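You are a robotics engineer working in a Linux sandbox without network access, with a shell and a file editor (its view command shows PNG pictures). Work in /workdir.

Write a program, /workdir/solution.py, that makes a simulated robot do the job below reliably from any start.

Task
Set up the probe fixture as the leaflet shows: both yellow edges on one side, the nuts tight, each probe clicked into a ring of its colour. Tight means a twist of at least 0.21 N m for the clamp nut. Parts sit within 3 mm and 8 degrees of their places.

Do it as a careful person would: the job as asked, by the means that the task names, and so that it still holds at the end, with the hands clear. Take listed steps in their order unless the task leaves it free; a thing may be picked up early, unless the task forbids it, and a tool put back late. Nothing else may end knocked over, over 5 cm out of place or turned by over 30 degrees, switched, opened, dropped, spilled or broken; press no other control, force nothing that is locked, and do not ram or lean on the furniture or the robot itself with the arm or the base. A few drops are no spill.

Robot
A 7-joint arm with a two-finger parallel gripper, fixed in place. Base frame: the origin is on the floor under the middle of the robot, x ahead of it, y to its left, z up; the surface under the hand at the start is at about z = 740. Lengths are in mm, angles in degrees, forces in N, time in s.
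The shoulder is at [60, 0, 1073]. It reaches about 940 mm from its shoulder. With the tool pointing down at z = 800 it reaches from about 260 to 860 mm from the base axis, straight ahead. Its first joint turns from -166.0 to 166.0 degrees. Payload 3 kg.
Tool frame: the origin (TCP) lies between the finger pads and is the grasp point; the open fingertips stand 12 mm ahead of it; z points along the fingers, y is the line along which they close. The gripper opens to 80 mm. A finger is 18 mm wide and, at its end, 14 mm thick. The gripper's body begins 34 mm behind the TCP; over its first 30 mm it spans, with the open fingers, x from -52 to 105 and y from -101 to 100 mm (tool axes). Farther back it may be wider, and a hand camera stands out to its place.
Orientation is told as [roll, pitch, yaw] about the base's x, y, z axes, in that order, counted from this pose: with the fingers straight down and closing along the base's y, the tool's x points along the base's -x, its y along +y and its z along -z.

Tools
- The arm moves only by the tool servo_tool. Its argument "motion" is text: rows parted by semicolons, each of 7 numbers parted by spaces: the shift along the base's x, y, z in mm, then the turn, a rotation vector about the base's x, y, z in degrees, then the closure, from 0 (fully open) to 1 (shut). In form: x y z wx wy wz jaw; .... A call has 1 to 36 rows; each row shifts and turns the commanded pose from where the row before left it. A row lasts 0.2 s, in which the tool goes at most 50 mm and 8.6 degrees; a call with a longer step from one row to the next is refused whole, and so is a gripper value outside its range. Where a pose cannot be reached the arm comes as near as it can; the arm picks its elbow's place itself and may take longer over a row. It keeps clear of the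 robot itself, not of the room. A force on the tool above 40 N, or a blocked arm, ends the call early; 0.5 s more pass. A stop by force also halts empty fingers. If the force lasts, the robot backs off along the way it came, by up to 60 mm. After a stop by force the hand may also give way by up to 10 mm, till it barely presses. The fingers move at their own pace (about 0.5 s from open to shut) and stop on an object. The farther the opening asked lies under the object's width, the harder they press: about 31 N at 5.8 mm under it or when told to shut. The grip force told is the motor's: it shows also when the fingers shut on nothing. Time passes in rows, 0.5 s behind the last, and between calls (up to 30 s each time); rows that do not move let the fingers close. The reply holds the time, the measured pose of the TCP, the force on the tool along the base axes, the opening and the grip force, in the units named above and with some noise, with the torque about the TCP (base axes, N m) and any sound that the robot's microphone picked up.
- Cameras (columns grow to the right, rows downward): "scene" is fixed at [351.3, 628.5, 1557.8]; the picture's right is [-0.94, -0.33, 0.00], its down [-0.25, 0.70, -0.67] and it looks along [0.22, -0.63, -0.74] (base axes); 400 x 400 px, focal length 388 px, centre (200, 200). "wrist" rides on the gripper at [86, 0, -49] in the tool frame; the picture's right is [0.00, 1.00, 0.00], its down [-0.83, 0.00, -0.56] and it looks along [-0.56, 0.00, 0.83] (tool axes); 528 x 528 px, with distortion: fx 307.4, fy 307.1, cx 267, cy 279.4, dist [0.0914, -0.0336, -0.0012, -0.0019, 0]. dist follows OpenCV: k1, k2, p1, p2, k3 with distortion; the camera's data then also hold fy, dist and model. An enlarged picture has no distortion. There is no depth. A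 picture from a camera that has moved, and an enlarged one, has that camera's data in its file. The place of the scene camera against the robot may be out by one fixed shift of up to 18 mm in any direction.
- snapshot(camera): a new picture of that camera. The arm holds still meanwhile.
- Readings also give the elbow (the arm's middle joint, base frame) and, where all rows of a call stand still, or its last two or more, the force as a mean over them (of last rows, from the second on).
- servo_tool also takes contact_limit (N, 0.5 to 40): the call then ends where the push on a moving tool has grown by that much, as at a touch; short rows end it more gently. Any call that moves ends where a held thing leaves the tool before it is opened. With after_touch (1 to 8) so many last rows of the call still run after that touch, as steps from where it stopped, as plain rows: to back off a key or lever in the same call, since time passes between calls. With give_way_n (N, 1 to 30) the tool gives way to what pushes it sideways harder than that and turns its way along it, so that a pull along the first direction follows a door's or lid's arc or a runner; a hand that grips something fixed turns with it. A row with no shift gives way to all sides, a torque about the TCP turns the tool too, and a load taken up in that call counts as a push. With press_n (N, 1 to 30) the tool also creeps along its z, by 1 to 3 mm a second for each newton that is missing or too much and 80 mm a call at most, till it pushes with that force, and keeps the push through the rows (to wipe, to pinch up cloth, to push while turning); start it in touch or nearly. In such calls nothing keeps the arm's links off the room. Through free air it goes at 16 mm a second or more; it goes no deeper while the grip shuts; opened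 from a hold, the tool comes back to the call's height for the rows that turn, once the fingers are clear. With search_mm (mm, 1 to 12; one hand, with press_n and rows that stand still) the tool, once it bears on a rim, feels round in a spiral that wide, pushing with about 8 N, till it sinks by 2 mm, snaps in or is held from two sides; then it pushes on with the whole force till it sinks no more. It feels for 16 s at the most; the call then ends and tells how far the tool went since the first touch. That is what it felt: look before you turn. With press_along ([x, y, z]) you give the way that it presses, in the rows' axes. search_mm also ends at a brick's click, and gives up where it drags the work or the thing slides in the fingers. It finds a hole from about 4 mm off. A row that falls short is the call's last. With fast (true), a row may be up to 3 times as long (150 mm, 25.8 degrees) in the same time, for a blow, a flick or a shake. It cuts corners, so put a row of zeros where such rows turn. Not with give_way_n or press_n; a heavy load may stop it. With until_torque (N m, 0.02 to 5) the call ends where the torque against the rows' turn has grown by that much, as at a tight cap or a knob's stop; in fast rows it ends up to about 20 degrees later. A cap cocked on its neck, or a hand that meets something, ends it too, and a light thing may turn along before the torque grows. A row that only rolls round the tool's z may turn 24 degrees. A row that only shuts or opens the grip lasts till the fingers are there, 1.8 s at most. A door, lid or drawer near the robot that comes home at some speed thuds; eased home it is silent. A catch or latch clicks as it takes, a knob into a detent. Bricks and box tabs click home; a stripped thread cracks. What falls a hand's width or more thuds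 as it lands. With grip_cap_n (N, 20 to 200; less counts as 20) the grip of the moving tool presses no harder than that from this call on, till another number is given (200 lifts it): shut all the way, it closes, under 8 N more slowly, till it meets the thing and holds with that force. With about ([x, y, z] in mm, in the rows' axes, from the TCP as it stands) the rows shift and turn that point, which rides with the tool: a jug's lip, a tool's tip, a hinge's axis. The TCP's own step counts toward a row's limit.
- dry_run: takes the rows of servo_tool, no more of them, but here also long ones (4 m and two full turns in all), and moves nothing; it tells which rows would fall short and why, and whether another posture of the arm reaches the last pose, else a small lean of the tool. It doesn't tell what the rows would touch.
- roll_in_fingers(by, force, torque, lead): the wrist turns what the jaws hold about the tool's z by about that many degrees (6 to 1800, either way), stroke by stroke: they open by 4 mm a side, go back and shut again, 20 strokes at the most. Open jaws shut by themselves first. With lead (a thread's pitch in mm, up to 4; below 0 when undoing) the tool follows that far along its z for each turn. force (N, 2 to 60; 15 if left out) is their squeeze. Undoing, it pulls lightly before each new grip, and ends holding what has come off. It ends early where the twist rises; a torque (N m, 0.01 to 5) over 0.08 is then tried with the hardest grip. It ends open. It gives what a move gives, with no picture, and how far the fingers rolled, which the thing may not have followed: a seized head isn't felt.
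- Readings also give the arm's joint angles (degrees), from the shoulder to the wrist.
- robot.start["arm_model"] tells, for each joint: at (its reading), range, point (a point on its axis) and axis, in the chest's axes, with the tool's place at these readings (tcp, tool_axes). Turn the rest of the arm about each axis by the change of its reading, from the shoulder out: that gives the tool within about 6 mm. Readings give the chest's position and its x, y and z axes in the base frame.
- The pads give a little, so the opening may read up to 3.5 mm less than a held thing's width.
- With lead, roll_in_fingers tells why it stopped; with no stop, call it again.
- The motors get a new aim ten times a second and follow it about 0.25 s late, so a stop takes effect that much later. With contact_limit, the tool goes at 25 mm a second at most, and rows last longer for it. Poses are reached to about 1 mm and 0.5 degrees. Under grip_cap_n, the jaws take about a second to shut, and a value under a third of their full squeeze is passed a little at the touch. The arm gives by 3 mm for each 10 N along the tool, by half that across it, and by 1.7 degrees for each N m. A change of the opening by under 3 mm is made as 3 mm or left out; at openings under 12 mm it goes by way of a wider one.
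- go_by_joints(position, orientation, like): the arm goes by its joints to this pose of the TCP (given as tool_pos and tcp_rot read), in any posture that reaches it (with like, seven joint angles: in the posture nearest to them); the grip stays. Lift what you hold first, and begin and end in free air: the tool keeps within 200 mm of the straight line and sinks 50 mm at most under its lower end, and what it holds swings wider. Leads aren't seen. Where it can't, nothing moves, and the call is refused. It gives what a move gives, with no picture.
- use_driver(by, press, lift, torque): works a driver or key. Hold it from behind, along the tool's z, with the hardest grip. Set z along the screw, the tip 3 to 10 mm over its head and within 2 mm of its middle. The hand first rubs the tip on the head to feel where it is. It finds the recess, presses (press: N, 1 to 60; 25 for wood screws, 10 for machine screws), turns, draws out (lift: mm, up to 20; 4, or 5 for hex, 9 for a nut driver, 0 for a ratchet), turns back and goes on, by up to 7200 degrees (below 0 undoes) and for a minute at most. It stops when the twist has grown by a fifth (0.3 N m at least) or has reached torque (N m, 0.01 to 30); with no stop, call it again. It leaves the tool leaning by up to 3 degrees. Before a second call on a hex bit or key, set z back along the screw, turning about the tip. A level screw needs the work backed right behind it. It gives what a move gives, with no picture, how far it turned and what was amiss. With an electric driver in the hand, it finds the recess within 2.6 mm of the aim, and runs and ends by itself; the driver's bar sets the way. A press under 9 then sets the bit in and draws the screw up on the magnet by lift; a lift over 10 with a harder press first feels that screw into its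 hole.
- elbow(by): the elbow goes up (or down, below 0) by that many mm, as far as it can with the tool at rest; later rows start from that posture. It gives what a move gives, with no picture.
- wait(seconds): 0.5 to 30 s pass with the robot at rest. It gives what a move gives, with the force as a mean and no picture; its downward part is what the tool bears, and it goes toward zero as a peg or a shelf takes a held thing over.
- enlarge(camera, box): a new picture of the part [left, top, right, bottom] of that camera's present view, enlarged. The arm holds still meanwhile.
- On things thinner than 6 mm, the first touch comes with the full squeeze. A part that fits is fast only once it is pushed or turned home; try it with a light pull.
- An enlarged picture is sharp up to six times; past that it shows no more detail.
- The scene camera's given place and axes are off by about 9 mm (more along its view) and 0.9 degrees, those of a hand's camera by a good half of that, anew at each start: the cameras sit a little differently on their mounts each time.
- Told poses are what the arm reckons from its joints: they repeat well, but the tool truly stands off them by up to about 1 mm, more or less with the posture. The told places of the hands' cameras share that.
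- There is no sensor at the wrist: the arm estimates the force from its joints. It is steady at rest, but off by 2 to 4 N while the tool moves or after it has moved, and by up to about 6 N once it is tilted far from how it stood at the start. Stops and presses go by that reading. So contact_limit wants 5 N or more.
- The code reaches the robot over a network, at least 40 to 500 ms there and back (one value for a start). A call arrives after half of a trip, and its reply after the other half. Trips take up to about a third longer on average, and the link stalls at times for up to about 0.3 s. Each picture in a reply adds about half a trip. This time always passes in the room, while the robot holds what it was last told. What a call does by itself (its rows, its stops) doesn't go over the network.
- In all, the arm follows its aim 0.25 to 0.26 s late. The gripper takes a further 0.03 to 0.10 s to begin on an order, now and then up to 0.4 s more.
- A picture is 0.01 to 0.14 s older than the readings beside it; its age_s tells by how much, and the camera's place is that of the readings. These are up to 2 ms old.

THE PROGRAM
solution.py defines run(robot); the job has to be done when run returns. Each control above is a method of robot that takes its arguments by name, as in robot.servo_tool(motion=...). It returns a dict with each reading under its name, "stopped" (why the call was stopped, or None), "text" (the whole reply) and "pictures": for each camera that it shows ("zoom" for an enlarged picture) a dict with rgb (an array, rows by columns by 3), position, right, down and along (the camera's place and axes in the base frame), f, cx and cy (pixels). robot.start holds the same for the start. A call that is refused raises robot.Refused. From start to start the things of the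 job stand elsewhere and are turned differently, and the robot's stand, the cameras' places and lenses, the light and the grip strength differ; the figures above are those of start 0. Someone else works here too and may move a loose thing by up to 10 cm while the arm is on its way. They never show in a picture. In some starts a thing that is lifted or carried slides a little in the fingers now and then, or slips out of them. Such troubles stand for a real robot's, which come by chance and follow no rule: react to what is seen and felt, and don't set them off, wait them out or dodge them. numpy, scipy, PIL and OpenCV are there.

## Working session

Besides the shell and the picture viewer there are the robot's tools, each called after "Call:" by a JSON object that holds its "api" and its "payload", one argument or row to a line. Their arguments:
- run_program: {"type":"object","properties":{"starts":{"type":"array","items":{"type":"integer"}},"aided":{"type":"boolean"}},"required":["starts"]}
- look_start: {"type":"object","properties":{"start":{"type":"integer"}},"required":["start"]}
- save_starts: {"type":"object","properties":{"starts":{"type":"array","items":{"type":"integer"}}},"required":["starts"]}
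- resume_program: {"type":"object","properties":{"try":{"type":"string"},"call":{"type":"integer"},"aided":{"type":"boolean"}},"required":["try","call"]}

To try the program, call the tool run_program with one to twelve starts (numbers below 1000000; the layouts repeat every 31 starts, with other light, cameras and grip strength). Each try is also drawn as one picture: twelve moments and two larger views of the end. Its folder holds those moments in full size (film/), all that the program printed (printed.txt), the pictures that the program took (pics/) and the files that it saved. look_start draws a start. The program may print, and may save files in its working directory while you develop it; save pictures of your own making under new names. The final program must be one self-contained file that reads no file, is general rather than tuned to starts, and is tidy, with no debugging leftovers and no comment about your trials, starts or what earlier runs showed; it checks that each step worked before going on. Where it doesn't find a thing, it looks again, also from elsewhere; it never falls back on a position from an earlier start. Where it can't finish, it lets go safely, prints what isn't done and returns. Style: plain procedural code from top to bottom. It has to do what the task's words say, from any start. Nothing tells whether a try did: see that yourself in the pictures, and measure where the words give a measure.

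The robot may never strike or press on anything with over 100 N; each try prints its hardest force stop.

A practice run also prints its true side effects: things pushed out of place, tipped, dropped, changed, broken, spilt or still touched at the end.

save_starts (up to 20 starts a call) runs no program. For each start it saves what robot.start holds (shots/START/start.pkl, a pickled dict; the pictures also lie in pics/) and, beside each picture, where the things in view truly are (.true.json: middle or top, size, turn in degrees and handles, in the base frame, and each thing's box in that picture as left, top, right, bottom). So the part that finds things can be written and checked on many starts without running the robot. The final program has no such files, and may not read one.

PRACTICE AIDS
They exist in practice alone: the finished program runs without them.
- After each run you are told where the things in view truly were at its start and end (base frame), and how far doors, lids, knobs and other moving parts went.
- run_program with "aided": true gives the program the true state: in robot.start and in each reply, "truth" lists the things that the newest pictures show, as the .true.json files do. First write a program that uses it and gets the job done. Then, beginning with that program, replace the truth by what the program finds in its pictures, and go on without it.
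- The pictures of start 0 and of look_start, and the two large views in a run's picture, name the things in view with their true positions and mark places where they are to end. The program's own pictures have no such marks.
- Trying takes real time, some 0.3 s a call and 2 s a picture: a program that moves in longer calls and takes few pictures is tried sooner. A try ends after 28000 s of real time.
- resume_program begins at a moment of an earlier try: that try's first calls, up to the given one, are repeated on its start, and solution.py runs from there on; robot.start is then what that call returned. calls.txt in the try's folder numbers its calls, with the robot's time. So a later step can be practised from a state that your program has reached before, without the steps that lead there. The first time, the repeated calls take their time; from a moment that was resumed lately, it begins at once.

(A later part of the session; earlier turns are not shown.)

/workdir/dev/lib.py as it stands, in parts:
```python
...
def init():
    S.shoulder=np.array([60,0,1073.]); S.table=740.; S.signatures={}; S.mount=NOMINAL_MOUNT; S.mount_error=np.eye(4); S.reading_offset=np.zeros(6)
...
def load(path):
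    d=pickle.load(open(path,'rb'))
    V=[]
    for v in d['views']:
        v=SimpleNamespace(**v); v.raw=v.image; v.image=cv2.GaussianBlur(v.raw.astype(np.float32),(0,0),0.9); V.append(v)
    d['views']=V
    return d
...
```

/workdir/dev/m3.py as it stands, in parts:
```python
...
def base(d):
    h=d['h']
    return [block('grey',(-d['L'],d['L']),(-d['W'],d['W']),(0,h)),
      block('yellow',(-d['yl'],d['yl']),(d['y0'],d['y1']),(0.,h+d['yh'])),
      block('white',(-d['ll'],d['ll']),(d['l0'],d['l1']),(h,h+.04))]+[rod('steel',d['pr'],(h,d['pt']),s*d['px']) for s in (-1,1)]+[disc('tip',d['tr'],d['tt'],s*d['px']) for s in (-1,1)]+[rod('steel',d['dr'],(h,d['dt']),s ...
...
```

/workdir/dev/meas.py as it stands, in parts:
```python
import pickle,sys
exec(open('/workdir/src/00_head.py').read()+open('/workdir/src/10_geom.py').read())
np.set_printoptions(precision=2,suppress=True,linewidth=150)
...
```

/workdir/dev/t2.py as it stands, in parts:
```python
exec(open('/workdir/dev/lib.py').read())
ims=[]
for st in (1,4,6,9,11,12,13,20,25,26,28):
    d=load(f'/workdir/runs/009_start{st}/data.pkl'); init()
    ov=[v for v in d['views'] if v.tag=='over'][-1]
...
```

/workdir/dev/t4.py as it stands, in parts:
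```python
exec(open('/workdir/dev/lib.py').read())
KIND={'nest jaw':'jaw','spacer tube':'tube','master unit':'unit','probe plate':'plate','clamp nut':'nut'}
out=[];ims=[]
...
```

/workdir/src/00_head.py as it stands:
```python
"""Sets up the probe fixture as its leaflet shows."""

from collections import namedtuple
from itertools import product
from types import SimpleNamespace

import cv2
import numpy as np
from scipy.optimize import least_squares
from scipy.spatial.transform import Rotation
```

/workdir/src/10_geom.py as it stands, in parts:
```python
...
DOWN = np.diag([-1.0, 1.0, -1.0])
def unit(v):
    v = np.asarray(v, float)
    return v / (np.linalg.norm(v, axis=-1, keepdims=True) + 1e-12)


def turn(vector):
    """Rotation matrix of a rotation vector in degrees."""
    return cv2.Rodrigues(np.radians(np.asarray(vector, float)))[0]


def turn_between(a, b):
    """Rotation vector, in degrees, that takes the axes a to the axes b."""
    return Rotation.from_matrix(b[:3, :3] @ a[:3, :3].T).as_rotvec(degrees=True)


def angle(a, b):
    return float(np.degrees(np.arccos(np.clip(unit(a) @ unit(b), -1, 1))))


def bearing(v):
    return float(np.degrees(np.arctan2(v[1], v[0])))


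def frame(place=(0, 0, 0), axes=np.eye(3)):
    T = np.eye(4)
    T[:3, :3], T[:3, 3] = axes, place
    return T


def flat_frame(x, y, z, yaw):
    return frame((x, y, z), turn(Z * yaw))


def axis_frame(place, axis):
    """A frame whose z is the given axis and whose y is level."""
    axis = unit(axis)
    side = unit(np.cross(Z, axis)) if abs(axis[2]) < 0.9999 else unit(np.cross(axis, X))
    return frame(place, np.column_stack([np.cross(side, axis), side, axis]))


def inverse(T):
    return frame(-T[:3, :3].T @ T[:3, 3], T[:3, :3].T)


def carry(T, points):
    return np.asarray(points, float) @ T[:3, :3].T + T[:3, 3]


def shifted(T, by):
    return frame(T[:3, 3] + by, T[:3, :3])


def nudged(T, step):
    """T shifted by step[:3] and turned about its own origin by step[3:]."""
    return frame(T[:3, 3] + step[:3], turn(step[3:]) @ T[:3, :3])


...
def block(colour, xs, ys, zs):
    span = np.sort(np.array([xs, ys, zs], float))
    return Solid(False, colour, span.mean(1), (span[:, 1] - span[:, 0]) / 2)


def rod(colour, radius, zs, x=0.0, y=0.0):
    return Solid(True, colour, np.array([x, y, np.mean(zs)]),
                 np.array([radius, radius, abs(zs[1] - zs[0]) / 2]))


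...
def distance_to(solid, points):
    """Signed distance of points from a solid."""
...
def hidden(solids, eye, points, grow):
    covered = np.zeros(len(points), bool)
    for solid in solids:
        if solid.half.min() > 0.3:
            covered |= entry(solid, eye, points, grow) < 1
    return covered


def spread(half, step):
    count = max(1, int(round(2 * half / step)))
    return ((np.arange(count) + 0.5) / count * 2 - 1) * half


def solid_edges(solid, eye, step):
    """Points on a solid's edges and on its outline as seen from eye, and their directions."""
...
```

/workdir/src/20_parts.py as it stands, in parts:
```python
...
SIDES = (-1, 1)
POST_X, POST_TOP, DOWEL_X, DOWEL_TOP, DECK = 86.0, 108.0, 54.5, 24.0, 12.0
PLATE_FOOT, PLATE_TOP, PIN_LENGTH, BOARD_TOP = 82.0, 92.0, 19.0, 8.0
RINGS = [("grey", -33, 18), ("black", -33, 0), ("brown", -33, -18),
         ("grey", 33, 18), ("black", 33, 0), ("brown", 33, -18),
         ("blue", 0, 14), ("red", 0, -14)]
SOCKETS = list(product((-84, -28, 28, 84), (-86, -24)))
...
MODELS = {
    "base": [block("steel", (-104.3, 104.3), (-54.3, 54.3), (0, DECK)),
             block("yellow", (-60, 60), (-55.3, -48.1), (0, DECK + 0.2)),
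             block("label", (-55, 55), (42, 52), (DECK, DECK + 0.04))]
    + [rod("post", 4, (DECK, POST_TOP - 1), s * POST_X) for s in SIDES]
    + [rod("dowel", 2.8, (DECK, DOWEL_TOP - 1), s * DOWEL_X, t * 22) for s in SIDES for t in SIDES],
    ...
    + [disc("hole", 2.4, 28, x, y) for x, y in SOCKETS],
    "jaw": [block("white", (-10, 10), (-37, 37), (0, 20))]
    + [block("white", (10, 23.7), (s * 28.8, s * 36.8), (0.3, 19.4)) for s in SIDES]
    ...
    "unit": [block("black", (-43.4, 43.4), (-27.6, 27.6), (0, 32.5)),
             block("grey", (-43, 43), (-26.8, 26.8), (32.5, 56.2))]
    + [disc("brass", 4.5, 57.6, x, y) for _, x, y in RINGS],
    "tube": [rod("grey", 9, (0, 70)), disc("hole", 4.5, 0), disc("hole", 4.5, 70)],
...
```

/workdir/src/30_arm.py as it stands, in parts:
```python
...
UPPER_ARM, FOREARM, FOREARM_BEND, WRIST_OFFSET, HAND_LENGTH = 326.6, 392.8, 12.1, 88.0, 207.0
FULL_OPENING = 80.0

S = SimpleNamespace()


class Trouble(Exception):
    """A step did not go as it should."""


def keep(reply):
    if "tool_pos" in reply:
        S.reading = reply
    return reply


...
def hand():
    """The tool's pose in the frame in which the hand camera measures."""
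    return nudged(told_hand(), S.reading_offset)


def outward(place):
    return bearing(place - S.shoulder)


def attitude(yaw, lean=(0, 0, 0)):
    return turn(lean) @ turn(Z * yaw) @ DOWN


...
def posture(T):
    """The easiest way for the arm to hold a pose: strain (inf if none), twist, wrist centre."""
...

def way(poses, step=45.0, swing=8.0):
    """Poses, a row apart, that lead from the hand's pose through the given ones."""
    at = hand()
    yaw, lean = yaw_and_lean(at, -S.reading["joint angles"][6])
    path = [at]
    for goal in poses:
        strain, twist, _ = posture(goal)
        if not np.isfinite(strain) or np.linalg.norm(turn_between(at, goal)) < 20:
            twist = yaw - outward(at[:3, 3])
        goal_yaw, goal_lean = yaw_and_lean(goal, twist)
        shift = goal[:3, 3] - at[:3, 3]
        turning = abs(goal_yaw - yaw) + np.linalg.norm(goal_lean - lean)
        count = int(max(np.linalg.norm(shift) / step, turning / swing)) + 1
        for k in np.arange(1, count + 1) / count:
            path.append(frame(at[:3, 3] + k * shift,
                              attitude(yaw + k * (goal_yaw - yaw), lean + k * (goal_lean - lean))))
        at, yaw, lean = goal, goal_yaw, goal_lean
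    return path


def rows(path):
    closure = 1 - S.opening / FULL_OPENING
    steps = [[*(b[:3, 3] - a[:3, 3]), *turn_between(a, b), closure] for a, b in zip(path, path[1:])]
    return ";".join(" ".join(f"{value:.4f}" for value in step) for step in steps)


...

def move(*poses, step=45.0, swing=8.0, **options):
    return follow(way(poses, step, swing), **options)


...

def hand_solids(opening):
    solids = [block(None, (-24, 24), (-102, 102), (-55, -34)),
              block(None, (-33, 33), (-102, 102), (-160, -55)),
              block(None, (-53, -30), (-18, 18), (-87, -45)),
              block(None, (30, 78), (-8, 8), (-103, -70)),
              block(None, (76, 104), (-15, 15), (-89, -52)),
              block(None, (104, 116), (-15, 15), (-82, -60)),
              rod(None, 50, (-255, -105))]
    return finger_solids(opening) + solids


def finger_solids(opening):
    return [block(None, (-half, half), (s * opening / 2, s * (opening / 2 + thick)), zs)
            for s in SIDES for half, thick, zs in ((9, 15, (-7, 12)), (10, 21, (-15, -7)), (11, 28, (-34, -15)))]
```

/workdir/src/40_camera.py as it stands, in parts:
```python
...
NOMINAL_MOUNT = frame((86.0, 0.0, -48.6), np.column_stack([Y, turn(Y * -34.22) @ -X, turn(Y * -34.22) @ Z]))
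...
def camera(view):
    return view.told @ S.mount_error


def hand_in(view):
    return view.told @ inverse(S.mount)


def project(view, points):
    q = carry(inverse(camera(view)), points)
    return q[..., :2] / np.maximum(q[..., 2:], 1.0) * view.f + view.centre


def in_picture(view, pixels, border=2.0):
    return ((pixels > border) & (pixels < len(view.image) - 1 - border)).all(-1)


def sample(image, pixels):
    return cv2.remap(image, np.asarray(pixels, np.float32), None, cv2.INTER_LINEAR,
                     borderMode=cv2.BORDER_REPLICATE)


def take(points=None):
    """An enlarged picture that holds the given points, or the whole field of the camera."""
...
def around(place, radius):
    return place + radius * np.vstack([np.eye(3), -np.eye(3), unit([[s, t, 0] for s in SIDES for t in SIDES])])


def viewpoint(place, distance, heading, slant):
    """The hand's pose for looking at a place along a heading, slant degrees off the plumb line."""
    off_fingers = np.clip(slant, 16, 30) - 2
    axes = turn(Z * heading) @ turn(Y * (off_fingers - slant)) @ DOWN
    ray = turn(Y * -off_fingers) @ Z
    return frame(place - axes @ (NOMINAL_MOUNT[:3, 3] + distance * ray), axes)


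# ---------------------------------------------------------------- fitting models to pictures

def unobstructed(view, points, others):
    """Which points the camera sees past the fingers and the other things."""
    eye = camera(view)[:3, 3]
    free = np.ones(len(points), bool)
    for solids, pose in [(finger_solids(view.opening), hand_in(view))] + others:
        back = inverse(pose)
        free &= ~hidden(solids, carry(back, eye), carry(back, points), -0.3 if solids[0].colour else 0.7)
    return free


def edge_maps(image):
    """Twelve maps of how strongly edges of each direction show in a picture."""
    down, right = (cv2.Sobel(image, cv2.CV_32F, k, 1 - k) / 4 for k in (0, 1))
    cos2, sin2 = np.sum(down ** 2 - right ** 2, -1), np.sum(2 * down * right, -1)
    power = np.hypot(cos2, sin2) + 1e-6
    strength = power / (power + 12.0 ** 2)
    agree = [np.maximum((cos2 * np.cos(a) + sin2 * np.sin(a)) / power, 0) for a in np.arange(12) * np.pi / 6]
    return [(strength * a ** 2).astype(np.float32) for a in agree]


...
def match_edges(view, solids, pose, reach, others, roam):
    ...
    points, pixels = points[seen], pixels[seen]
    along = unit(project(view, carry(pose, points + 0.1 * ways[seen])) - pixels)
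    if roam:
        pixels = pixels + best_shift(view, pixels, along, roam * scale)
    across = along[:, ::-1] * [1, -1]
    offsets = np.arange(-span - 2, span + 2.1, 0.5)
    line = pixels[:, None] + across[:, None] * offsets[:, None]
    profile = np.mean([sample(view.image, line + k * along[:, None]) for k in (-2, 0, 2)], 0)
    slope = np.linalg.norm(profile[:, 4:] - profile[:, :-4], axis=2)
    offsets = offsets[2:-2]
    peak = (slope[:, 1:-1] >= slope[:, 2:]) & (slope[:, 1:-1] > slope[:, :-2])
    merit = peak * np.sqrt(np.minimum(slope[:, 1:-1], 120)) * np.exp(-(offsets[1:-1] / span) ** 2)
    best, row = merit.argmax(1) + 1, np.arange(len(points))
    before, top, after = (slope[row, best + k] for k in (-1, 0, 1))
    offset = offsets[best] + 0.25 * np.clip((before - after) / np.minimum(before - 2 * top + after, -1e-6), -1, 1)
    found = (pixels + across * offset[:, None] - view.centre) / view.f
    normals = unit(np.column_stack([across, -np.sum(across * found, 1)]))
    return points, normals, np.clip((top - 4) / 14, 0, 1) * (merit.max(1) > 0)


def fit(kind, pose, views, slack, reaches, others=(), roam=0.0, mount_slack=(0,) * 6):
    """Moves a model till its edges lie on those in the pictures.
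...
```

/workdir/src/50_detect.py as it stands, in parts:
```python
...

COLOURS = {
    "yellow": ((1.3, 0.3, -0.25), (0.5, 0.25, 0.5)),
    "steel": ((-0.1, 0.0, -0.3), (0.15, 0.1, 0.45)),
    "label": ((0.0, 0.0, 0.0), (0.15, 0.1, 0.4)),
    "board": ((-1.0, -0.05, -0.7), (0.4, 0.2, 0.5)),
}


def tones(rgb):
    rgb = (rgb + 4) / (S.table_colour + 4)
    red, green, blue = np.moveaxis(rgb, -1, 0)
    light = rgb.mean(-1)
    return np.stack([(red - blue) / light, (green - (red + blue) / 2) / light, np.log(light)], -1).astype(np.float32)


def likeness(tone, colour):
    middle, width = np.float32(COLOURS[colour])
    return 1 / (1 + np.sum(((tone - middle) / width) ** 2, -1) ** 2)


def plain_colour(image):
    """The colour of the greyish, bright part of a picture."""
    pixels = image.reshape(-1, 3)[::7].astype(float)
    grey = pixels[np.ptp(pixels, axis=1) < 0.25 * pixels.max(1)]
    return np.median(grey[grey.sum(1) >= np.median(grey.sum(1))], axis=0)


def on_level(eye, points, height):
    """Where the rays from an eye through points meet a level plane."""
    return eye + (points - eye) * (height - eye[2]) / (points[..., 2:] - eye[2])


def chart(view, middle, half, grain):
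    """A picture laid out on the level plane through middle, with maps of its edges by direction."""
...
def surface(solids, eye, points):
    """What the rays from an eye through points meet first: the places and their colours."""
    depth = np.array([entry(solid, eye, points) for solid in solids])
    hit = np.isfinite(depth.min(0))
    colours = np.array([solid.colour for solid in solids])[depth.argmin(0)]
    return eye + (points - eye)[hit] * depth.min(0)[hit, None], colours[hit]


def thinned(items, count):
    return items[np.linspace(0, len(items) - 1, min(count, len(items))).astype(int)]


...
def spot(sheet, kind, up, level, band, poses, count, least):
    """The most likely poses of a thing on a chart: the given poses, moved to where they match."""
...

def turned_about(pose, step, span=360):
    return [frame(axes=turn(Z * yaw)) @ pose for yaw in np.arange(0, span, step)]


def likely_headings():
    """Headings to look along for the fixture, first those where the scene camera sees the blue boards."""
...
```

View /workdir/m.png

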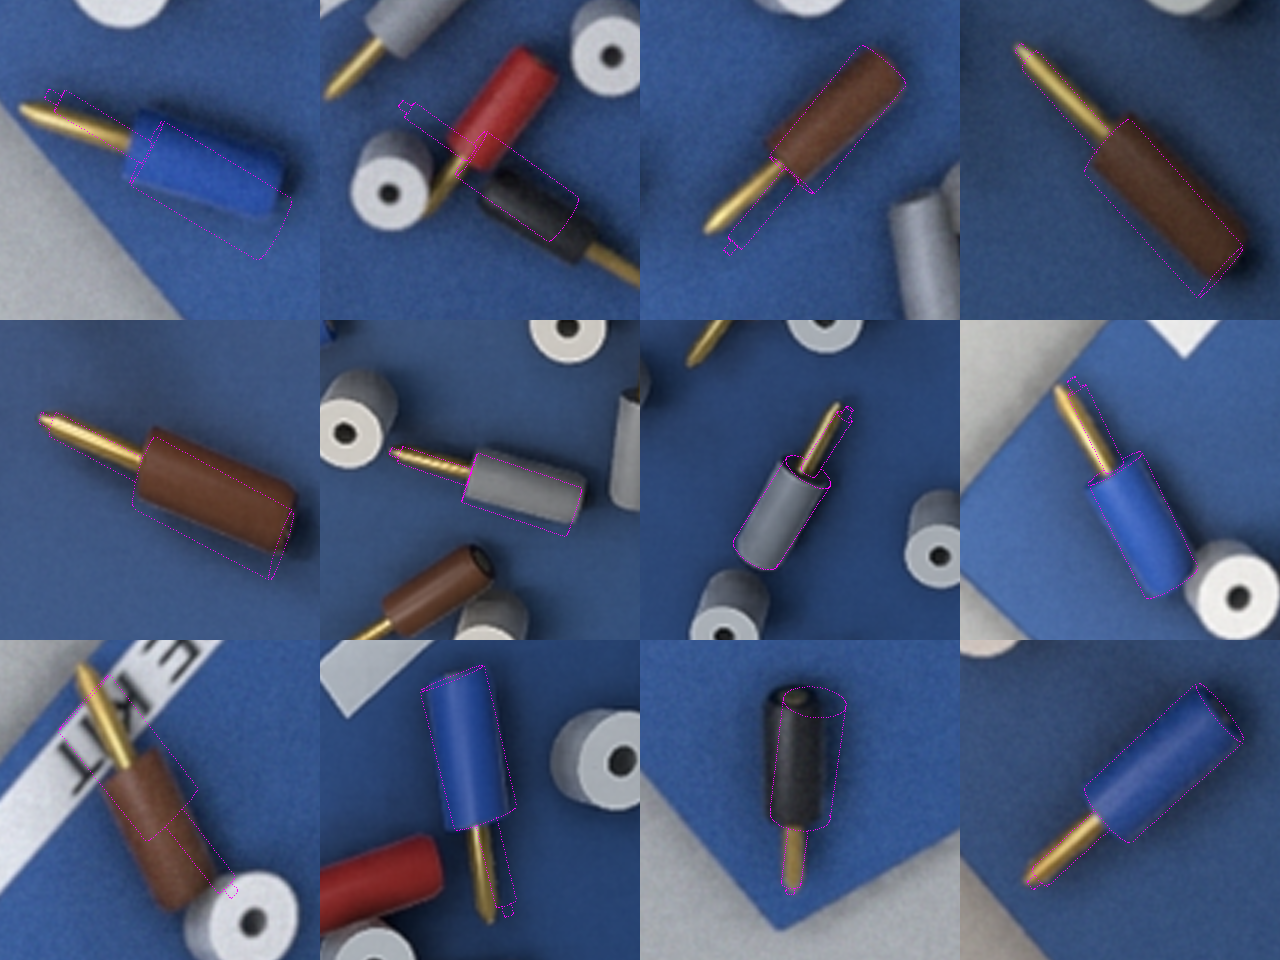

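```bash
cd /workdir && python - <<'EOF'
s=open('src/40_camera.py').read()
s=s.replace('''def edge_maps(image):
    """Twelve maps of how strongly edges of each direction show in a picture."""
    down, right = (cv2.Sobel(image, cv2.CV_32F, k, 1 - k) / 4 for k in (0, 1))
''','''def contrast(change, colour):
    """A change of colour, in which a change of hue counts for more than mere shading."""
    colour = colour + 8
    shading = colour * (np.sum(change * colour, -1) / np.sum(colour * colour, -1))[..., None]
    return shading + 3 * (change - shading)


def edge_maps(image):
    """Twelve maps of how strongly edges of each direction show in a picture."""
    down, right = (contrast(cv2.Sobel(image, cv2.CV_32F, k, 1 - k) / 4, image) for k in (0, 1))
''')
s=s.replace("power / (power + 12.0 ** 2)","power / (power + 16.0 ** 2)")
s=s.replace("slope = np.linalg.norm(profile[:, 4:] - profile[:, :-4], axis=2)","slope = np.linalg.norm(contrast(profile[:, 4:] - profile[:, :-4], profile[:, 2:-2]), axis=2)")
s=s.replace("np.sqrt(np.minimum(slope[:, 1:-1], 120))","np.minimum(slope[:, 1:-1], 120) ** 0.75")
s=s.replace("np.clip((top - 4) / 14, 0, 1)","np.clip((top - 5) / 14, 0, 1)")
open('src/40_camera.py','w').write(s)
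s=open('src/50_detect.py').read()
a=s.index('COLOURS = {'); b=s.index('def tones')
s=s[:a]+'''COLOURS = {
    "yellow": ((1.3, 0.3, -0.25), (0.5, 0.25, 0.6)),
    "steel": ((-0.1, 0.0, -0.3), (0.15, 0.1, 0.7)),
    "board": ((-0.84, -0.1, -0.75), (0.25, 0.07, 0.6)),
    "white": ((0.0, -0.005, 0.17), (0.14, 0.08, 0.4)),
    "tan": ((0.32, 0.06, -0.1), (0.14, 0.07, 0.5)),
    "brass": ((0.65, 0.11, -0.35), (0.33, 0.09, 0.7)),
    "hole": ((0.0, 0.0, -1.8), (1.2, 0.35, 1.2)),
    "grey": ((-0.1, -0.02, -0.33), (0.22, 0.08, 0.5)),
    "black": ((-0.06, -0.03, -1.35), (0.25, 0.12, 0.55)),
    "brown": ((0.62, -0.12, -0.88), (0.28, 0.11, 0.6)),
    "blue": ((-1.08, -0.21, -0.6), (0.26, 0.08, 0.55)),
    "red": ((1.22, -0.58, -0.7), (0.45, 0.25, 0.6)),
}
PROBE_COLOURS = ("grey", "black", "brown", "blue", "red")


'''+s[b:]
s=s.replace('''def turned_about(''','''def colour_match(kind, pose, views, others=()):
    """How well a thing's faces show their colours, and the colour of a probe's body."""
    solids = MODELS[kind]
    spots = np.random.default_rng(0).uniform(-0.6, 0.6, (40, 3))
    spots = np.vstack([solid.middle + spots * solid.half for solid in solids])
    tone, colours = np.zeros((0, 3)), np.zeros(0, str)
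    for view in views:
        places, names = surface(solids, carry(inverse(pose), camera(view)[:3, 3]), spots)
        pixels = project(view, carry(pose, places))
        seen = in_picture(view, pixels) & unobstructed(view, carry(pose, places), list(others))
        tone = np.vstack([tone, tones(sample(view.image, pixels[None])[0])[seen]])
        colours = np.append(colours, names[seen])
    shares = [likeness(tone[colours == c], c).mean() for c in COLOURS if np.sum(colours == c) > 4]
    body = None
    if np.sum(colours == "body") > 4:
        share, body = max((likeness(tone[colours == "body"], c).mean(), c) for c in PROBE_COLOURS)
        shares.append(share)
    return (float(np.exp(np.mean(np.log(np.add(shares, 0.02))))) if shares else 0.0), body


def turned_about(''')
open('src/50_detect.py','w').write(s)
EOF
python dev/t2.py | grep -v '^  '; cat > dev/t6.py <<'EOF'
exec(open('/workdir/dev/lib.py').read())
KIND={'nest jaw':'jaw','spacer tube':'tube','master unit':'unit','probe plate':'plate','clamp nut':'nut'}
MID={'jaw':(7,0,10),'tube':(0,0,35),'unit':(0,0,29),'plate':(0,0,5),'nut':(0,0,8.5),'probe':(0,0,22.5)}
# kind, up, level, band, step, span, grain
LOOKS=[('jaw',Z,20,1,8,360,2.),('unit',Z,57,2,6,180,2.),('plate',Z,10,1,3,360,3.),('tube',Z,70,1,360,360,1.2),('tube',X,0,9,8,180,2.),
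 ('nut',Z,17,1,360,360,1.5),('nut',X,0,14,15,360,1.5),('nut',unit([np.sin(.93),0,np.cos(.93)]),10,14,20,360,1.5),('probe',X,0,6,10,360,1.3)]
def resting(kind,up,height):
    R=axis_frame(np.zeros(3),up)[:3,:3].T
    low=min(np.min(solid_edges(s,s.middle+up*1e4,1.)[0]@up) for s in MODELS[kind])
    return frame(Z*(height-low),R)
res=[]
for st in map(int,sys.argv[1:]):
    d=load(f'/workdir/runs/009_start{st}/data.pkl'); init(); S.mount_error=d['D']; B=d['B']; S.table=B[2,3]
    T=[v for v in d['views'] if v.tag=='tile']; t0=time.time()
    for v in T:
        S.table_colour=plain_colour(v.image)
        c=on_level(camera(v)[:3,3],carry(camera(v),[*((264-v.centre)/v.f),1]),S.table+10)
        sheets={}
        for kind,up,level,band,step,span,grain in LOOKS:
            if grain not in sheets: sheets[grain]=chart(v,c,190,grain)
            for s0,P in spot(sheets[grain],kind,up,level,band,turned_about(resting(kind,up,S.table+6),step,span),10 if kind=='probe' else 3,.2):
                cen=carry(P,MID[kind]); loc=carry(inverse(B),cen)
                if loc[1]>190 and abs(loc[0])<230: continue
                if not in_picture(v,project(v,cen),40): continue
                P,sc=fit(kind,P,[v],[3,3,3,6,6,6],[2.5,2,1.5,1,1])
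                cm,body=colour_match(kind,P,[v]); cen=carry(P,MID[kind])
                tr=[(np.linalg.norm(np.array(t['centre'])+Z*1.5-cen),t['name'],t['tilt'],tuple(t['centre'])) for t in d['truth'] if KIND.get(t['name'],t['name'].split()[-1])==kind]
                res.append(dict(st=st,kind=kind,up=tuple(up.round(1)),s0=s0,sc=sc,cm=cm,body=body,tr=min(tr),P=P,v=T.index(v)))
    print(st,time.time()-t0)
    for t in d['truth']:
        m=[r for r in res if r['st']==st and r['tr'][3]==tuple(t['centre']) and r['tr'][0]<14]
        b=max(m,key=lambda r:r['sc']*r['cm']) if m else None
        if not b or b['sc']*b['cm']<.45 or (b['body'] and b['body'] not in t['name']): print('  weak',t['name'],t['tilt'],carry(inverse(B),t['centre']).round(),b and [round(b[k],2) for k in('s0','sc','cm')]+[b['body'],round(b['tr'][0],1)],'px',round(min(np.abs(project(v,np.array(t['centre']))-264).max() for v in T)))
pickle.dump(res,open('dev/det.pkl','wb'))
for key in sorted(set((r['kind'],r['up']) for r in res)):
    R=[r for r in res if (r['kind'],r['up'])==key]
    tp=[r for r in R if r['tr'][0]<14]; fp=[r for r in R if r['tr'][0]>=14]
    f=lambda L,k:np.percentile([r[k] for r in L],[0,20,50,100]) if L else None
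    for r in R: r['m']=r['sc']*r['cm']
    print(key[0],np.array(key[1]),'TP',len(tp),f(tp,'s0'),f(tp,'m'),'FP',len(fp),f(fp,'s0'),np.sort([r['m'] for r in fp])[-4:])
EOF
python dev/t6.py 1 4 9 13 25 28
```

```text
1 [618.2 -75.3 740.7] -90.58 0.73 0.86 [ 3.28 -1.82  1.58] [ 0.48 -0.59  0.13]
4 [420.3 525.2 741.4] -44.85 0.8 0.9 [-0.89  5.24  2.87] [-0.25 -0.18 -0.17]
6 [621.9 -75.  742.3] -89.93 0.78 0.88 [ 1.71 -3.85  0.54] [-0.8  -0.21  0.15]
9 [ 457.4 -418.9  741.5] -134.94 0.76 0.87 [ 1.43  4.47 -1.36] [-0.02  0.28 -0.  ]
11 [621.   26.6 742. ] -89.96 0.77 0.89 [ 7.38 -3.89 -2.52] [ 0.27 -0.22 -0.09]
12 [419.4 526.7 742.4] -44.98 0.74 0.87 [-2.73  1.06 10.04] [-0.42  0.11 -0.22]
13 [618.4 125.5 741.4] -89.9 0.81 0.84 [-2.13 -4.89  5.74] [ 0.33 -1.02 -0.25]
20 [619.3  24.6 741.9] -90.07 0.78 0.97 [-0.45  0.59 12.78] [-0.47 -0.18 -0.14]
25 [620.   26.3 741.8] -89.72 0.74 0.88 [-2.61  0.83 -2.64] [ 0.46  0.44 -0.19]
26 [526.7 421.7 740.8] -44.88 0.71 0.85 [-0.5   3.35  4.83] [-0.23  0.48  0.2 ]
28 [620.2 -75.7 741.7] -89.94 0.74 0.91 [ 1.75 -2.03 10.29] [-0.29  0.37  0.16]Traceback (most recent call last):
  File "/workdir/dev/t6.py", line 28, in <module>
    res.append(dict(st=st,kind=kind,up=tuple(up.round(1)),s0=s0,sc=sc,cm=cm,body=body,tr=min(tr),P=P,v=T.index(v)))
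                                                                                                       ~~~~~~~^^^
ValueError: The truth value of an array with more than one element is ambiguous. Use a.any() or a.all()
```

```bash
cd /workdir && sed -i 's/v=T.index(v))/v=[id(u) for u in T].index(id(v)))/' dev/t6.py && python dev/t6.py 1 4 9 13 25 28
```

```text
1 9.149723768234253
4 9.035414695739746
  weak spacer tube 0 [-384.   79.   42.] [0.85, 0.97, 0.37, None, np.float64(2.5)] px 44
9 8.749391317367554
  weak black probe 90 [281. 144.  13.] [0.53, 0.6, 0.66, 'black', np.float64(3.6)] px 83
13 8.864322662353516
25 8.693599939346313
  weak spacer tube 0 [-293.   14.   41.] [0.55, 0.87, 0.45, None, np.float64(1.8)] px 223
  weak grey probe 0 [395.  12.  29.] None px 160
28 8.730002164840698
  weak black probe 90 [ 141. -198.    4.] None px 260
jaw [0. 0. 1.] TP 21 [0.38 0.63 0.72 0.79] [0.25 0.76 0.82 0.91] FP 66 [0.2  0.24 0.27 0.4 ] [0.22 0.23 0.24 0.25]
nut [0. 0. 1.] TP 19 [0.25 0.36 0.76 0.93] [0.18 0.28 0.78 0.84] FP 19 [0.2  0.2  0.21 0.32] [0.14 0.15 0.15 0.3 ]
nut [0.8 0.  0.6] TP 18 [0.39 0.52 0.62 0.68] [0.27 0.34 0.45 0.7 ] FP 33 [0.2  0.21 0.22 0.26] [0.16 0.17 0.18 0.19]
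nut [1. 0. 0.] TP 22 [0.39 0.42 0.49 0.76] [0.13 0.16 0.25 0.87] FP 54 [0.2  0.22 0.23 0.31] [0.15 0.15 0.15 0.26]
plate [0. 0. 1.] TP 11 [0.32 0.33 0.46 0.55] [0.65 0.68 0.7  0.76] FP 0 None []
probe [1. 0. 0.] TP 71 [0.43 0.57 0.66 0.81] [0.35 0.58 0.68 0.93] FP 216 [0.2  0.27 0.33 0.6 ] [0.39 0.39 0.39 0.4 ]
tube [0. 0. 1.] TP 13 [0.37 0.56 0.7  0.91] [0.33 0.4  0.49 0.84] FP 117 [0.23 0.3  0.41 0.52] [0.29 0.3  0.36 0.37]
tube [1. 0. 0.] TP 3 [0.62 0.63 0.66 0.7 ] [0.5  0.51 0.52 0.66] FP 114 [0.26 0.34 0.5  0.64] [0.4  0.4  0.43 0.48]
unit [0. 0. 1.] TP 11 [0.22 0.43 0.68 0.71] [0.12 0.53 0.59 0.76] FP 17 [0.21 0.24 0.26 0.31] [0.2  0.25 0.26 0.3 ]
```

```bash
cd /workdir && python - <<'EOF'
s=open('src/20_parts.py').read()
s=s.replace('''             block("grey", (-43, 43), (-26.8, 26.8), (32.5, 56.2))]
''','''             block("grey", (-43, 43), (-26.8, 26.8), (32.5, 56.2)),
             block("yellow", (-34, 34), (-27, -26.9), (38, 50.5))]
''')
s=s.replace('''    "jaw": [block''','''    "leaflet": [block("paper", (-212, 212), (0, 297), (-6, 0))],
    "jaw": [block''',1)
s+='''MIDDLES = {"jaw": (3, 0, 10), "unit": (0, 0, 28), "tube": (0, 0, 35), "plate": (0, 0, 5),
           "nut": (0, 0, 10), "probe": (0, 0, 29)}
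ROUND = ("tube", "nut", "probe")
'''
open('src/20_parts.py','w').write(s)

s=open('src/30_arm.py').read()
s=s.replace('''        for k in np.arange(1, count + 1) / count:
            path.append(frame(at[:3, 3] + k * shift,
                              attitude(yaw + k * (goal_yaw - yaw), lean + k * (goal_lean - lean))))
''','''        least = min(distance_out(at[:3, 3]), distance_out(goal[:3, 3]), 400)
        for k in np.arange(1, count + 1) / count:
            place = at[:3, 3] + k * shift
            place += unit((place - S.shoulder) * [1, 1, 0]) * max(least - distance_out(place), 0)
            path.append(frame(place, attitude(yaw + k * (goal_yaw - yaw), lean + k * (goal_lean - lean))))
''')
s=s.replace('''def attitude(''','''def distance_out(place):
    return np.hypot(*(place - S.shoulder)[:2])


def attitude(''')
s=s.replace('''def way(poses, step=45.0, swing=8.0):
    """Poses, a row apart, that lead from the hand's pose through the given ones."""
''','''def way(poses, step=40.0, swing=8.0):
    """Poses, a row apart, that lead from the hand's pose through the given ones, with a rest at each."""
''')
s=s.replace('''    for goal in poses:
        strain''','''    for goal in poses:
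        path += path[-1:] if len(path) > 1 else []
        strain''')
s=s.replace("def move(*poses, step=45.0,","def move(*poses, step=40.0,")
open('src/30_arm.py','w').write(s)

s=open('src/40_camera.py').read()
a=s.index('def viewpoint'); b=s.index('# ---------------------------------------------------------------- fitting')
s=s[:a]+'''def viewpoint(place, distance, heading, slant, off_fingers):
    """The hand's pose for looking at a place along a heading, slant degrees off the plumb line."""
    axes = turn(Z * heading) @ turn(Y * (off_fingers - slant)) @ DOWN
    ray = turn(Y * -off_fingers) @ Z
    return frame(place - axes @ (NOMINAL_MOUNT[:3, 3] + distance * ray), axes)


'''+s[b:]
open('src/40_camera.py','w').write(s)
EOF
cat > src/55_room.py <<'EOF'


# ---------------------------------------------------------------- keeping clear of things

def add_thing(kind, pose, colour=None, loose=True, merit=1.0):
    S.things.append(SimpleNamespace(kind=kind, pose=pose, colour=colour, loose=loose, merit=merit))
    return S.things[-1]


def forget(thing):
    S.things = [other for other in S.things if other is not thing]


def middle_of(thing):
    return carry(thing.pose, MIDDLES[thing.kind])


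def models_but(*things):
    return [(MODELS[t.kind], t.pose) for t in S.things if all(t is not thing for thing in things)]


def bodies(solids):
    return [solid for solid in solids if solid.half.min() > 0.3]


@lru_cache(None)
def skin(kind):
    """Points on the edges of a thing's blocks and all over the sides of its rods."""
    points = []
    for solid in bodies(MODELS[kind]):
        if solid.round:
            radius, _, half = solid.half
            ring = spread(np.pi, min(3.0 / radius, 1.0))
            points.append([solid.middle + (radius * np.cos(a), radius * np.sin(a), z)
                           for a in ring for z in np.linspace(-half, half, int(half / 2) + 2)])
        else:
            points += [solid_edges(solid, None, max(3.0, solid.half.max() / 20))[0], corners([solid])]
    return np.vstack(points)


def corners(solids):
    return np.vstack([solid.middle + solid.half * list(product(SIDES, repeat=3)) for solid in solids])


def floor_under(points):
    """The height of the table, or of a board or the base where one lies under a point."""
    height = np.full(len(points), S.table)
    for thing in S.things:
        if thing.kind in ("base", "nest board", "probe board"):
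            slab = MODELS[thing.kind][0]
            over = (np.abs(carry(inverse(thing.pose), points)[:, :2]) < slab.half[:2] + 1.5).all(1)
            height[over] = thing.pose[2, 3] + slab.middle[2] + slab.half[2]
    return height


def surroundings(*left_out):
    """What the hand must keep clear of: points on all things, and the broad faces apart."""
    things = [t for t in S.things if all(t is not thing for thing in left_out)]
    slabs = [(solid, inverse(t.pose)) for t in things if t.kind in ("leaflet", "unit", "plate")
             for solid in bodies(MODELS[t.kind])]
    return np.vstack([np.zeros((1, 3))] + [carry(t.pose, skin(t.kind)) for t in things]), slabs


def gap(solids, pose, scene, enough):
    """The least distance between some solids and the surroundings, counted up to enough."""
    points, slabs = scene
    ends = corners(solids)
    local = carry(inverse(pose), points)
    local = local[((local > ends.min(0) - enough) & (local < ends.max(0) + enough)).all(1)]
    gaps = [distance_to(solid, local).min() for solid in solids if len(local)]
    gaps += [distance_to(slab, carry(back @ pose, ends)).min() for slab, back in slabs]
    return min(gaps + [enough])


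def headroom(points):
    return np.min(points[:, 2] - floor_under(points))


def lowest(pose):
    """The height of the lowest point of the hand and of what it holds."""
    points = corners(HAND_BODY + finger_solids(FULL_OPENING))
    if S.held:
        points = np.vstack([points, carry(S.grip, skin(S.held.kind))])
    return carry(pose, points)[:, 2].min()


def room(pose, scene, enough):
    """How far the hand and what it holds are from the surroundings."""
    free = gap(HAND_BODY + finger_solids(S.reading["gripper_width"]), pose, scene, enough)
    return min(free, gap(bodies(MODELS[S.held.kind]), pose @ S.grip, scene, enough)) if S.held else free


def raised(pose, height):
    return shifted(pose, Z * max(height - pose[2, 3], 0))


def is_at(goal, shift=3.0, swing=2.5):
    return (np.linalg.norm(hand()[:3, 3] - goal[:3, 3]) < shift
            and np.linalg.norm(turn_between(hand(), goal)) < swing)


def travel(goal):
    """Goes straight up, across at the lowest safe height, and straight down to a pose."""
    scene, start = surroundings(S.held), hand()
    for height in S.table + np.arange(80, 420, 20):
        above, beyond = raised(start, height), raised(goal, height)
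        across = way([above, beyond])[len(way([above])):]
        if all(lowest(pose) > S.table + 85 and room(pose, scene, 20) >= 20 for pose in across):
            break
    else:
        raise Trouble("there is no free way for the hand")
    stops = [above] * (above[2, 3] > start[2, 3] + 1) + [beyond]
    if "short" in S.robot.dry_run(motion=rows(thinned(np.array(way(stops)), 37)))["text"]:
        swing_round(goal)
        stops = []
    move(*stops, *[goal] * (not stops or beyond[2, 3] > goal[2, 3] + 1e-6))
    if not is_at(goal):
        raise Trouble("the arm did not get to its pose")


def swing_round(goal):
    """Changes the arm's posture, high above the table, for one that reaches a pose."""
    def aloft(pose):
        inward = unit((S.shoulder - pose[:3, 3]) * [1, 1, 0]) * max(distance_out(pose[:3, 3]) - 520, 0)
        return raised(shifted(pose, inward), S.table + 330)

    move(raised(hand(), S.table + 200), aloft(hand()))
    told = nudged(aloft(goal), -S.reading_offset)
    try:
        keep(S.robot.go_by_joints(
            position=told[:3, 3].tolist(),
            orientation=Rotation.from_matrix(told[:3, :3] @ DOWN).as_euler("xyz", degrees=True).tolist()))
    except S.robot.Refused:
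        raise Trouble("no posture of the arm reaches the pose") from None
    move(raised(goal, S.table + 200))
EOF
cat > src/60_look.py <<'EOF'


# ---------------------------------------------------------------- finding the things

# kind, which of its directions is up, level and depth of the edges seen from above, step and span of yaw, grain
RESTS = [("jaw", Z, 20, 1, 8, 360, 2.0), ("unit", Z, 57, 2, 6, 180, 2.0), ("plate", Z, 10, 1, 3, 360, 3.0),
         ("tube", Z, 70, 1, 360, 360, 1.3), ("tube", X, 0, 9, 8, 180, 2.0),
         ("nut", Z, 17, 1, 360, 360, 1.3), ("nut", X, 0, 14, 15, 360, 1.3),
         ("nut", unit((0.8, 0, 0.6)), 10, 14, 20, 360, 1.3), ("probe", X, 0, 6, 10, 360, 1.3)]
NEEDED = {("jaw", None): 2, ("unit", None): 1, ("tube", None): 2, ("plate", None): 1, ("nut", None): 2,
          **Counter(("probe", colour) for colour, _, _ in RINGS)}
TILES = [(315, 40), (-315, 40), (120, -130), (-120, -130), (430, -140), (-430, -140), (0, 90),
         (480, 190), (-480, 190), (200, 170), (-200, 170), (0, -260)]


def resting(kind, up, height):
    """The pose of a thing that lies at a height with one of its directions up."""
    return frame(Z * (height - np.min(skin(kind) @ up)), axis_frame(np.zeros(3), up)[:3, :3].T)


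def look(place, radius, distance, slant, heading=None, unlike=(), subject=None):
    """Takes a picture of a place, as nearly from the wanted direction as the arm can."""
    scene, blockers, choices = surroundings(S.held), models_but(subject, S.held), []
    wide = radius > 0.4 * distance
    for aside, steep, off_fingers in product(range(-90, 210, 30), range(8, 57, 8), (22,) if wide else (12, 24)):
        pose = viewpoint(place, distance, outward(place) + aside, steep, off_fingers)
        eye = carry(pose, NOMINAL_MOUNT[:3, 3])
        cost = abs(steep - slant) / 12 + np.linalg.norm(turn_between(hand(), pose)) / 150
        if heading is not None:
            cost += angle(turn(Z * heading) @ X, (place - eye) * [1, 1, 0]) / 25
        cost += sum(max(42 - angle(eye - place, view.told[:3, 3] - place), 0) / 5 for view in unlike)
        choices.append((cost + posture(pose)[0], pose, eye))
    best = (np.inf, None)
    for cost, pose, eye in sorted(choices, key=lambda choice: choice[0]):
        if cost >= best[0]:
            break
        if lowest(pose) > S.table + 85 and room(pose, scene, 25) >= 25:
            if subject:
                cost += 3 * covered(blockers, eye, carry(subject.pose, thinned(skin(subject.kind), 40))).mean()
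            best = min(best, (cost, pose), key=lambda choice: choice[0])
    if best[1] is None:
        raise Trouble("the camera cannot get a view of the place")
    travel(best[1])
    return take(around(place, radius) * [1, 1, 0] + Z * place[2] if wide else around(place, radius))


def find_base():
    for heading in likely_headings():
        place = S.shoulder * [1, 1, 0] + turn(Z * heading) @ X * 590 + Z * (S.table + DECK)
        travel(viewpoint(place, 480, heading, 22, 20))
        view = take()
        S.table_colour = plain_colour(view.image)
        poses = turned_about(frame(Z * S.table), 4)
        for _, pose in spot(chart(view, place, 360, 3.0), "base", Z, DECK, 1, poses, 3, 0.15):
            pose, score = fit("base", pose, [view], [8, 8, 0.1, 0, 0, 3], [5, 3, 2, 2])
            if score > 0.5 and colour_match("base", pose, [view])[0] > 0.25:
                return add_thing("base", pose, loose=False), view
    raise Trouble("the base is not to be seen")


def calibrate(base, overview):
    """Learns how the camera sits on the hand, from the base seen from all sides and from the finger pads."""
    place, heading = carry(base.pose, (0, 0, 35)), outward(base.pose[:3, 3])
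    outline = carry(base.pose, [*product((-120, 120), (-70, 70), (0, DECK)), (-100, 0, 120), (100, 0, 120)])
    views = []
    for aside, slant, distance in ((0, 12, 310), (-80, 32, 300), (0, 50, 270), (80, 32, 300)):
        travel(viewpoint(place, distance, heading + aside, slant, np.clip(slant, 16, 30) - 2))
        views.append(take(outline))
    pose, slack = base.pose, [8, 8, 5, 0, 0, 2]
    for roam, reaches in ((18, [3, 2]), (5, [2, 1.5, 1, 1])):
        pose, _ = fit("base", pose, views, slack, reaches, roam=roam, mount_slack=[4, 4, 4, 0.5, 0.5, 0.5])
    for reach in (2.5, 1, 1):
        _, pads = fit("pads", hand_in(overview), [overview], [0] * 6, [reach, 0.7 * reach, 0.7],
                      mount_slack=[4, 4, 4, 0, 0, 0])
        pose, score = fit("base", pose, views, slack, [2, 1.2, 1], mount_slack=[0, 0, 0, 0.5, 0.5, 0.5])
    base.pose, S.table = pose, pose[2, 3]
    return min(pads, score) > 0.6


def find_board(view, place):
    sheet, found = chart(view, place, 230, 4.0), []
    poses = turned_about(frame(Z * S.table, S.base.pose[:3, :3]), 3)
    for kind in ("nest board", "probe board"):
        for _, pose in spot(sheet, kind, Z, 18, 11, poses, 2, 0.1):
            pose, score = fit(kind, pose, [view], [6, 6, 0, 0, 0, 2], [4, 3, 2, 1.5], roam=8)
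            found.append((score, kind, pose))
    score, kind, pose = max(found, key=lambda item: item[0], default=(0, None, None))
    if score > 0.4 and all(thing.kind != kind for thing in S.things):
        add_thing(kind, pose, loose=False)


def judged(kind, pose, views, slack, reaches, others=(), roam=0.0):
    """Fits a thing, and gives its merit by edges and colours, its pose and its colour."""
    pose, score = fit(kind, pose, views, slack, reaches, others, roam)
    match, colour = colour_match(kind, pose, views, others)
    return score * np.sqrt(match), pose, colour


def survey(place, radius=225):
    """Takes stock anew of the loose things round a place."""
    place = place * [1, 1, 0] + Z * (S.table + 10)
    view = look(place, radius, 1.4 * radius + 120, 16)
    S.table_colour = plain_colour(view.image)
    if sum("board" in thing.kind for thing in S.things) < 2:
        find_board(view, place)

    def in_view(point):
        return (np.abs(point - place)[:2].max() < radius and in_picture(view, project(view, point), 25)
                and unobstructed(view, point[None], [])[0])

    sheets = {grain: chart(view, place, radius + 25, grain) for *_, grain in RESTS}
    guesses = [("probe", board.pose @ frame((x, y, 28 - PIN_LENGTH))) for x, y in SOCKETS
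               for board in S.things if board.kind == "probe board"]
    for kind, up, level, band, step, span, grain in RESTS:
        poses = turned_about(resting(kind, up, S.table + 6), step, span)
        found = spot(sheets[grain], kind, up, level, band, poses, 20 if kind == "probe" else 5, 0.25)
        guesses += [(kind, pose) for _, pose in found]
    fixed = [(MODELS[thing.kind], thing.pose) for thing in S.things if not thing.loose]
    guesses = [(*judged(kind, pose, [view], [3, 3, 3, 6, 6, 6], [2.5, 2, 1.5, 1.2], fixed), kind)
               for kind, pose in guesses if in_view(carry(pose, MIDDLES[kind]))]
    eye = camera(view)[:3, 3]
    S.things = [t for t in S.things if not t.loose or t is S.held
                or (t.merit > 0.5 and not covered(models_but(t), eye, middle_of(t)[None])[0]) <= in_view(middle_of(t))
                and not in_view(middle_of(t))]
    for merit, pose, colour, kind in sorted(guesses, key=lambda guess: -guess[0]):
        middle = carry(pose, MIDDLES[kind])
        beneath = on_level(eye, middle, max(middle[2] - 12, floor_under(middle[None])[0] + 2))
        twin = any(t.loose and t.kind == kind and np.linalg.norm(middle_of(t) - middle) < 11 for t in S.things)
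        if merit > 0.42 and not twin and not covered(models_but(S.held), eye, beneath[None])[0]:
            add_thing(kind, pose, colour, merit=merit)


def stock(kind, colour, least=0.0):
    things = [t for t in S.things if t.loose and (t.kind, t.colour) == (kind, colour) and t.merit > least]
    return sorted(things, key=lambda thing: -thing.merit)


def take_stock():
    for x, y in TILES[:7]:
        survey(carry(S.base.pose, (x, y, 0)))
        if all(len(stock(*key, 0.6)) >= count for key, count in NEEDED.items()):
            break


def other_lies(thing):
    """Poses that a thing might have in place of the one it was first taken to have."""
    middle = middle_of(thing)
    if thing.kind == "nut":
        turns = [turn(Z * yaw) @ turn(Y * tilt) for tilt in (0, 28, 55, 90, 125, 180)
                 for yaw in range(0, 360 if tilt % 180 else 1, 30)]
    else:
        turns = [turn(20 * axis) @ thing.pose[:3, :3] for axis in (X, -X, Y, -Y, Z / 2, -Z / 2)]
    return [frame(middle - axes @ MIDDLES[thing.kind], axes) for axes in turns]


def label_side(pose, views):
    """The unit's pose, turned half round if its label proves to be on the other side."""
    votes = 0.0
    for view, side in product(views, SIDES):
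        places = carry(pose, [(x, side * 27, z) for x in range(-30, 31, 5) for z in (40, 44, 48)])
        facing = side * pose[:3, 1] @ unit(camera(view)[:3, 3] - places[0])
        tone = tones(sample(view.image, project(view, places)[None])[0])
        votes += max(facing - 0.1, 0) * side * (np.mean(tone[:, 0] > 0.4) - 0.25)
    return pose @ flat_frame(0, 0, 0, 180 * (votes > 0))


def examine(thing):
    """Measures a loose thing and its neighbours closely from two sides; tells if it is there."""
    place = middle_of(thing)
    size = np.linalg.norm(skin(thing.kind) - MIDDLES[thing.kind], axis=1).max()
    radius, heading = size + 35, None
    if thing.kind == "unit":
        across = thing.pose[:3, 1]
        heading = bearing(across * np.sign(across @ (place - S.shoulder)))
    views = [look(place, radius, 130 + 1.7 * radius, 32, heading, subject=thing)]
    views.append(look(place, radius, 130 + 1.7 * radius, 16, unlike=views, subject=thing))
    for each in [thing] + [t for t in S.things if t.loose and t is not thing]:
        if each is thing or all(in_picture(view, project(view, middle_of(each)), 70) for view in views):
            others, slack = models_but(each), [4, 4, 4, 8, 8, 8]
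            best = judged(each.kind, each.pose, views, slack, [2.5, 2, 1.5, 1, 0.7], others, roam=8)
            if best[0] < 0.75 and each is thing:
                tries = [judged(each.kind, pose, views, slack, [2.5, 2, 1.5], others, roam=8)
                         for pose in other_lies(each)]
                tries = [judged(each.kind, pose, views, slack, [2, 1.5, 1, 0.7], others)
                         for _, pose, _ in sorted(tries, key=lambda item: -item[0])[:4]]
                best = max(tries + [best], key=lambda item: item[0])
            if best[0] > 0.5:
                each.merit, each.pose, each.colour = best
            elif each is thing:
                forget(thing)
                return False
    if thing.kind == "unit":
        thing.pose = label_side(thing.pose, views)
    return True


def locate(kind, colour):
    """Finds a loose thing of a kind: where it was last seen, round that place, or anywhere."""
    places = [carry(S.base.pose, (x, y, 0)) for x, y in TILES * 2]
    for _ in range(60):
        known = stock(kind, colour)
        if known:
            thing, place = known[0], middle_of(known[0])
            trusted = thing.merit > 0.55
            if examine(thing) and thing.colour == colour:
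                return thing
            if trusted:
                survey(place, 160)
        elif places:
            survey(places.pop(0), 225 if len(places) >= len(TILES) else 170)
        else:
            break
    raise Trouble(f"no {colour + ' ' if colour else ''}{kind} is to be seen")
EOF
python - <<'EOF'
s=open('/workdir/src/60_look.py').read()
s=s.replace('''    S.things = [t for t in S.things if not t.loose or t is S.held
                or (t.merit > 0.5 and not covered(models_but(t), eye, middle_of(t)[None])[0]) <= in_view(middle_of(t))
                and not in_view(middle_of(t))]
''','''    S.things = [t for t in S.things if not t.loose or t is S.held or not in_view(middle_of(t))
                or covered(models_but(t), eye, middle_of(t)[None])[0]]
''')
open('/workdir/src/60_look.py','w').write(s)
s=open('/workdir/src/40_camera.py').read()
a=s.index('def unobstructed'); b=s.index('def contrast')
s=s[:a]+'''def covered(models, eye, points):
    """Which points are hidden from an eye by some models, each with its pose."""
    lost = np.zeros(len(points), bool)
    for solids, pose in models:
        back = inverse(pose)
        lost |= hidden(solids, carry(back, eye), carry(back, points), -0.3 if solids[0].colour else 0.7)
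    return lost


def unobstructed(view, points, others):
    """Which points the camera sees past the fingers and the other things."""
    return ~covered([(finger_solids(view.opening), hand_in(view))] + others, camera(view)[:3, 3], points)


'''+s[b:]
open('/workdir/src/40_camera.py','w').write(s)
s=open('/workdir/src/30_arm.py').read()
a=s.index('def hand_solids'); b=s.index('def finger_solids')
s=s[:a]+s[b:]
s=s.replace('''FULL_OPENING = 80.0
''','''FULL_OPENING = 80.0
HAND_BODY = [block(None, (-24, 24), (-102, 102), (-55, -34)),
             block(None, (-33, 33), (-102, 102), (-160, -55)),
             block(None, (-53, -30), (-18, 18), (-87, -45)),
             block(None, (30, 78), (-8, 8), (-103, -70)),
             block(None, (76, 104), (-15, 15), (-89, -52)),
             block(None, (104, 116), (-15, 15), (-82, -60)),
             rod(None, 50, (-255, -105))]
''')
open('/workdir/src/30_arm.py','w').write(s)
s=open('/workdir/src/00_head.py').read()
s=s.replace("from collections import namedtuple\n","from collections import Counter, namedtuple\nfrom functools import lru_cache\n").replace("from scipy.optimize import least_squares\n","")
open('/workdir/src/00_head.py','w').write(s)
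EOF
sed -i '1a from scipy.optimize import least_squares' dev/lib.py
```

```text
(no output)
```

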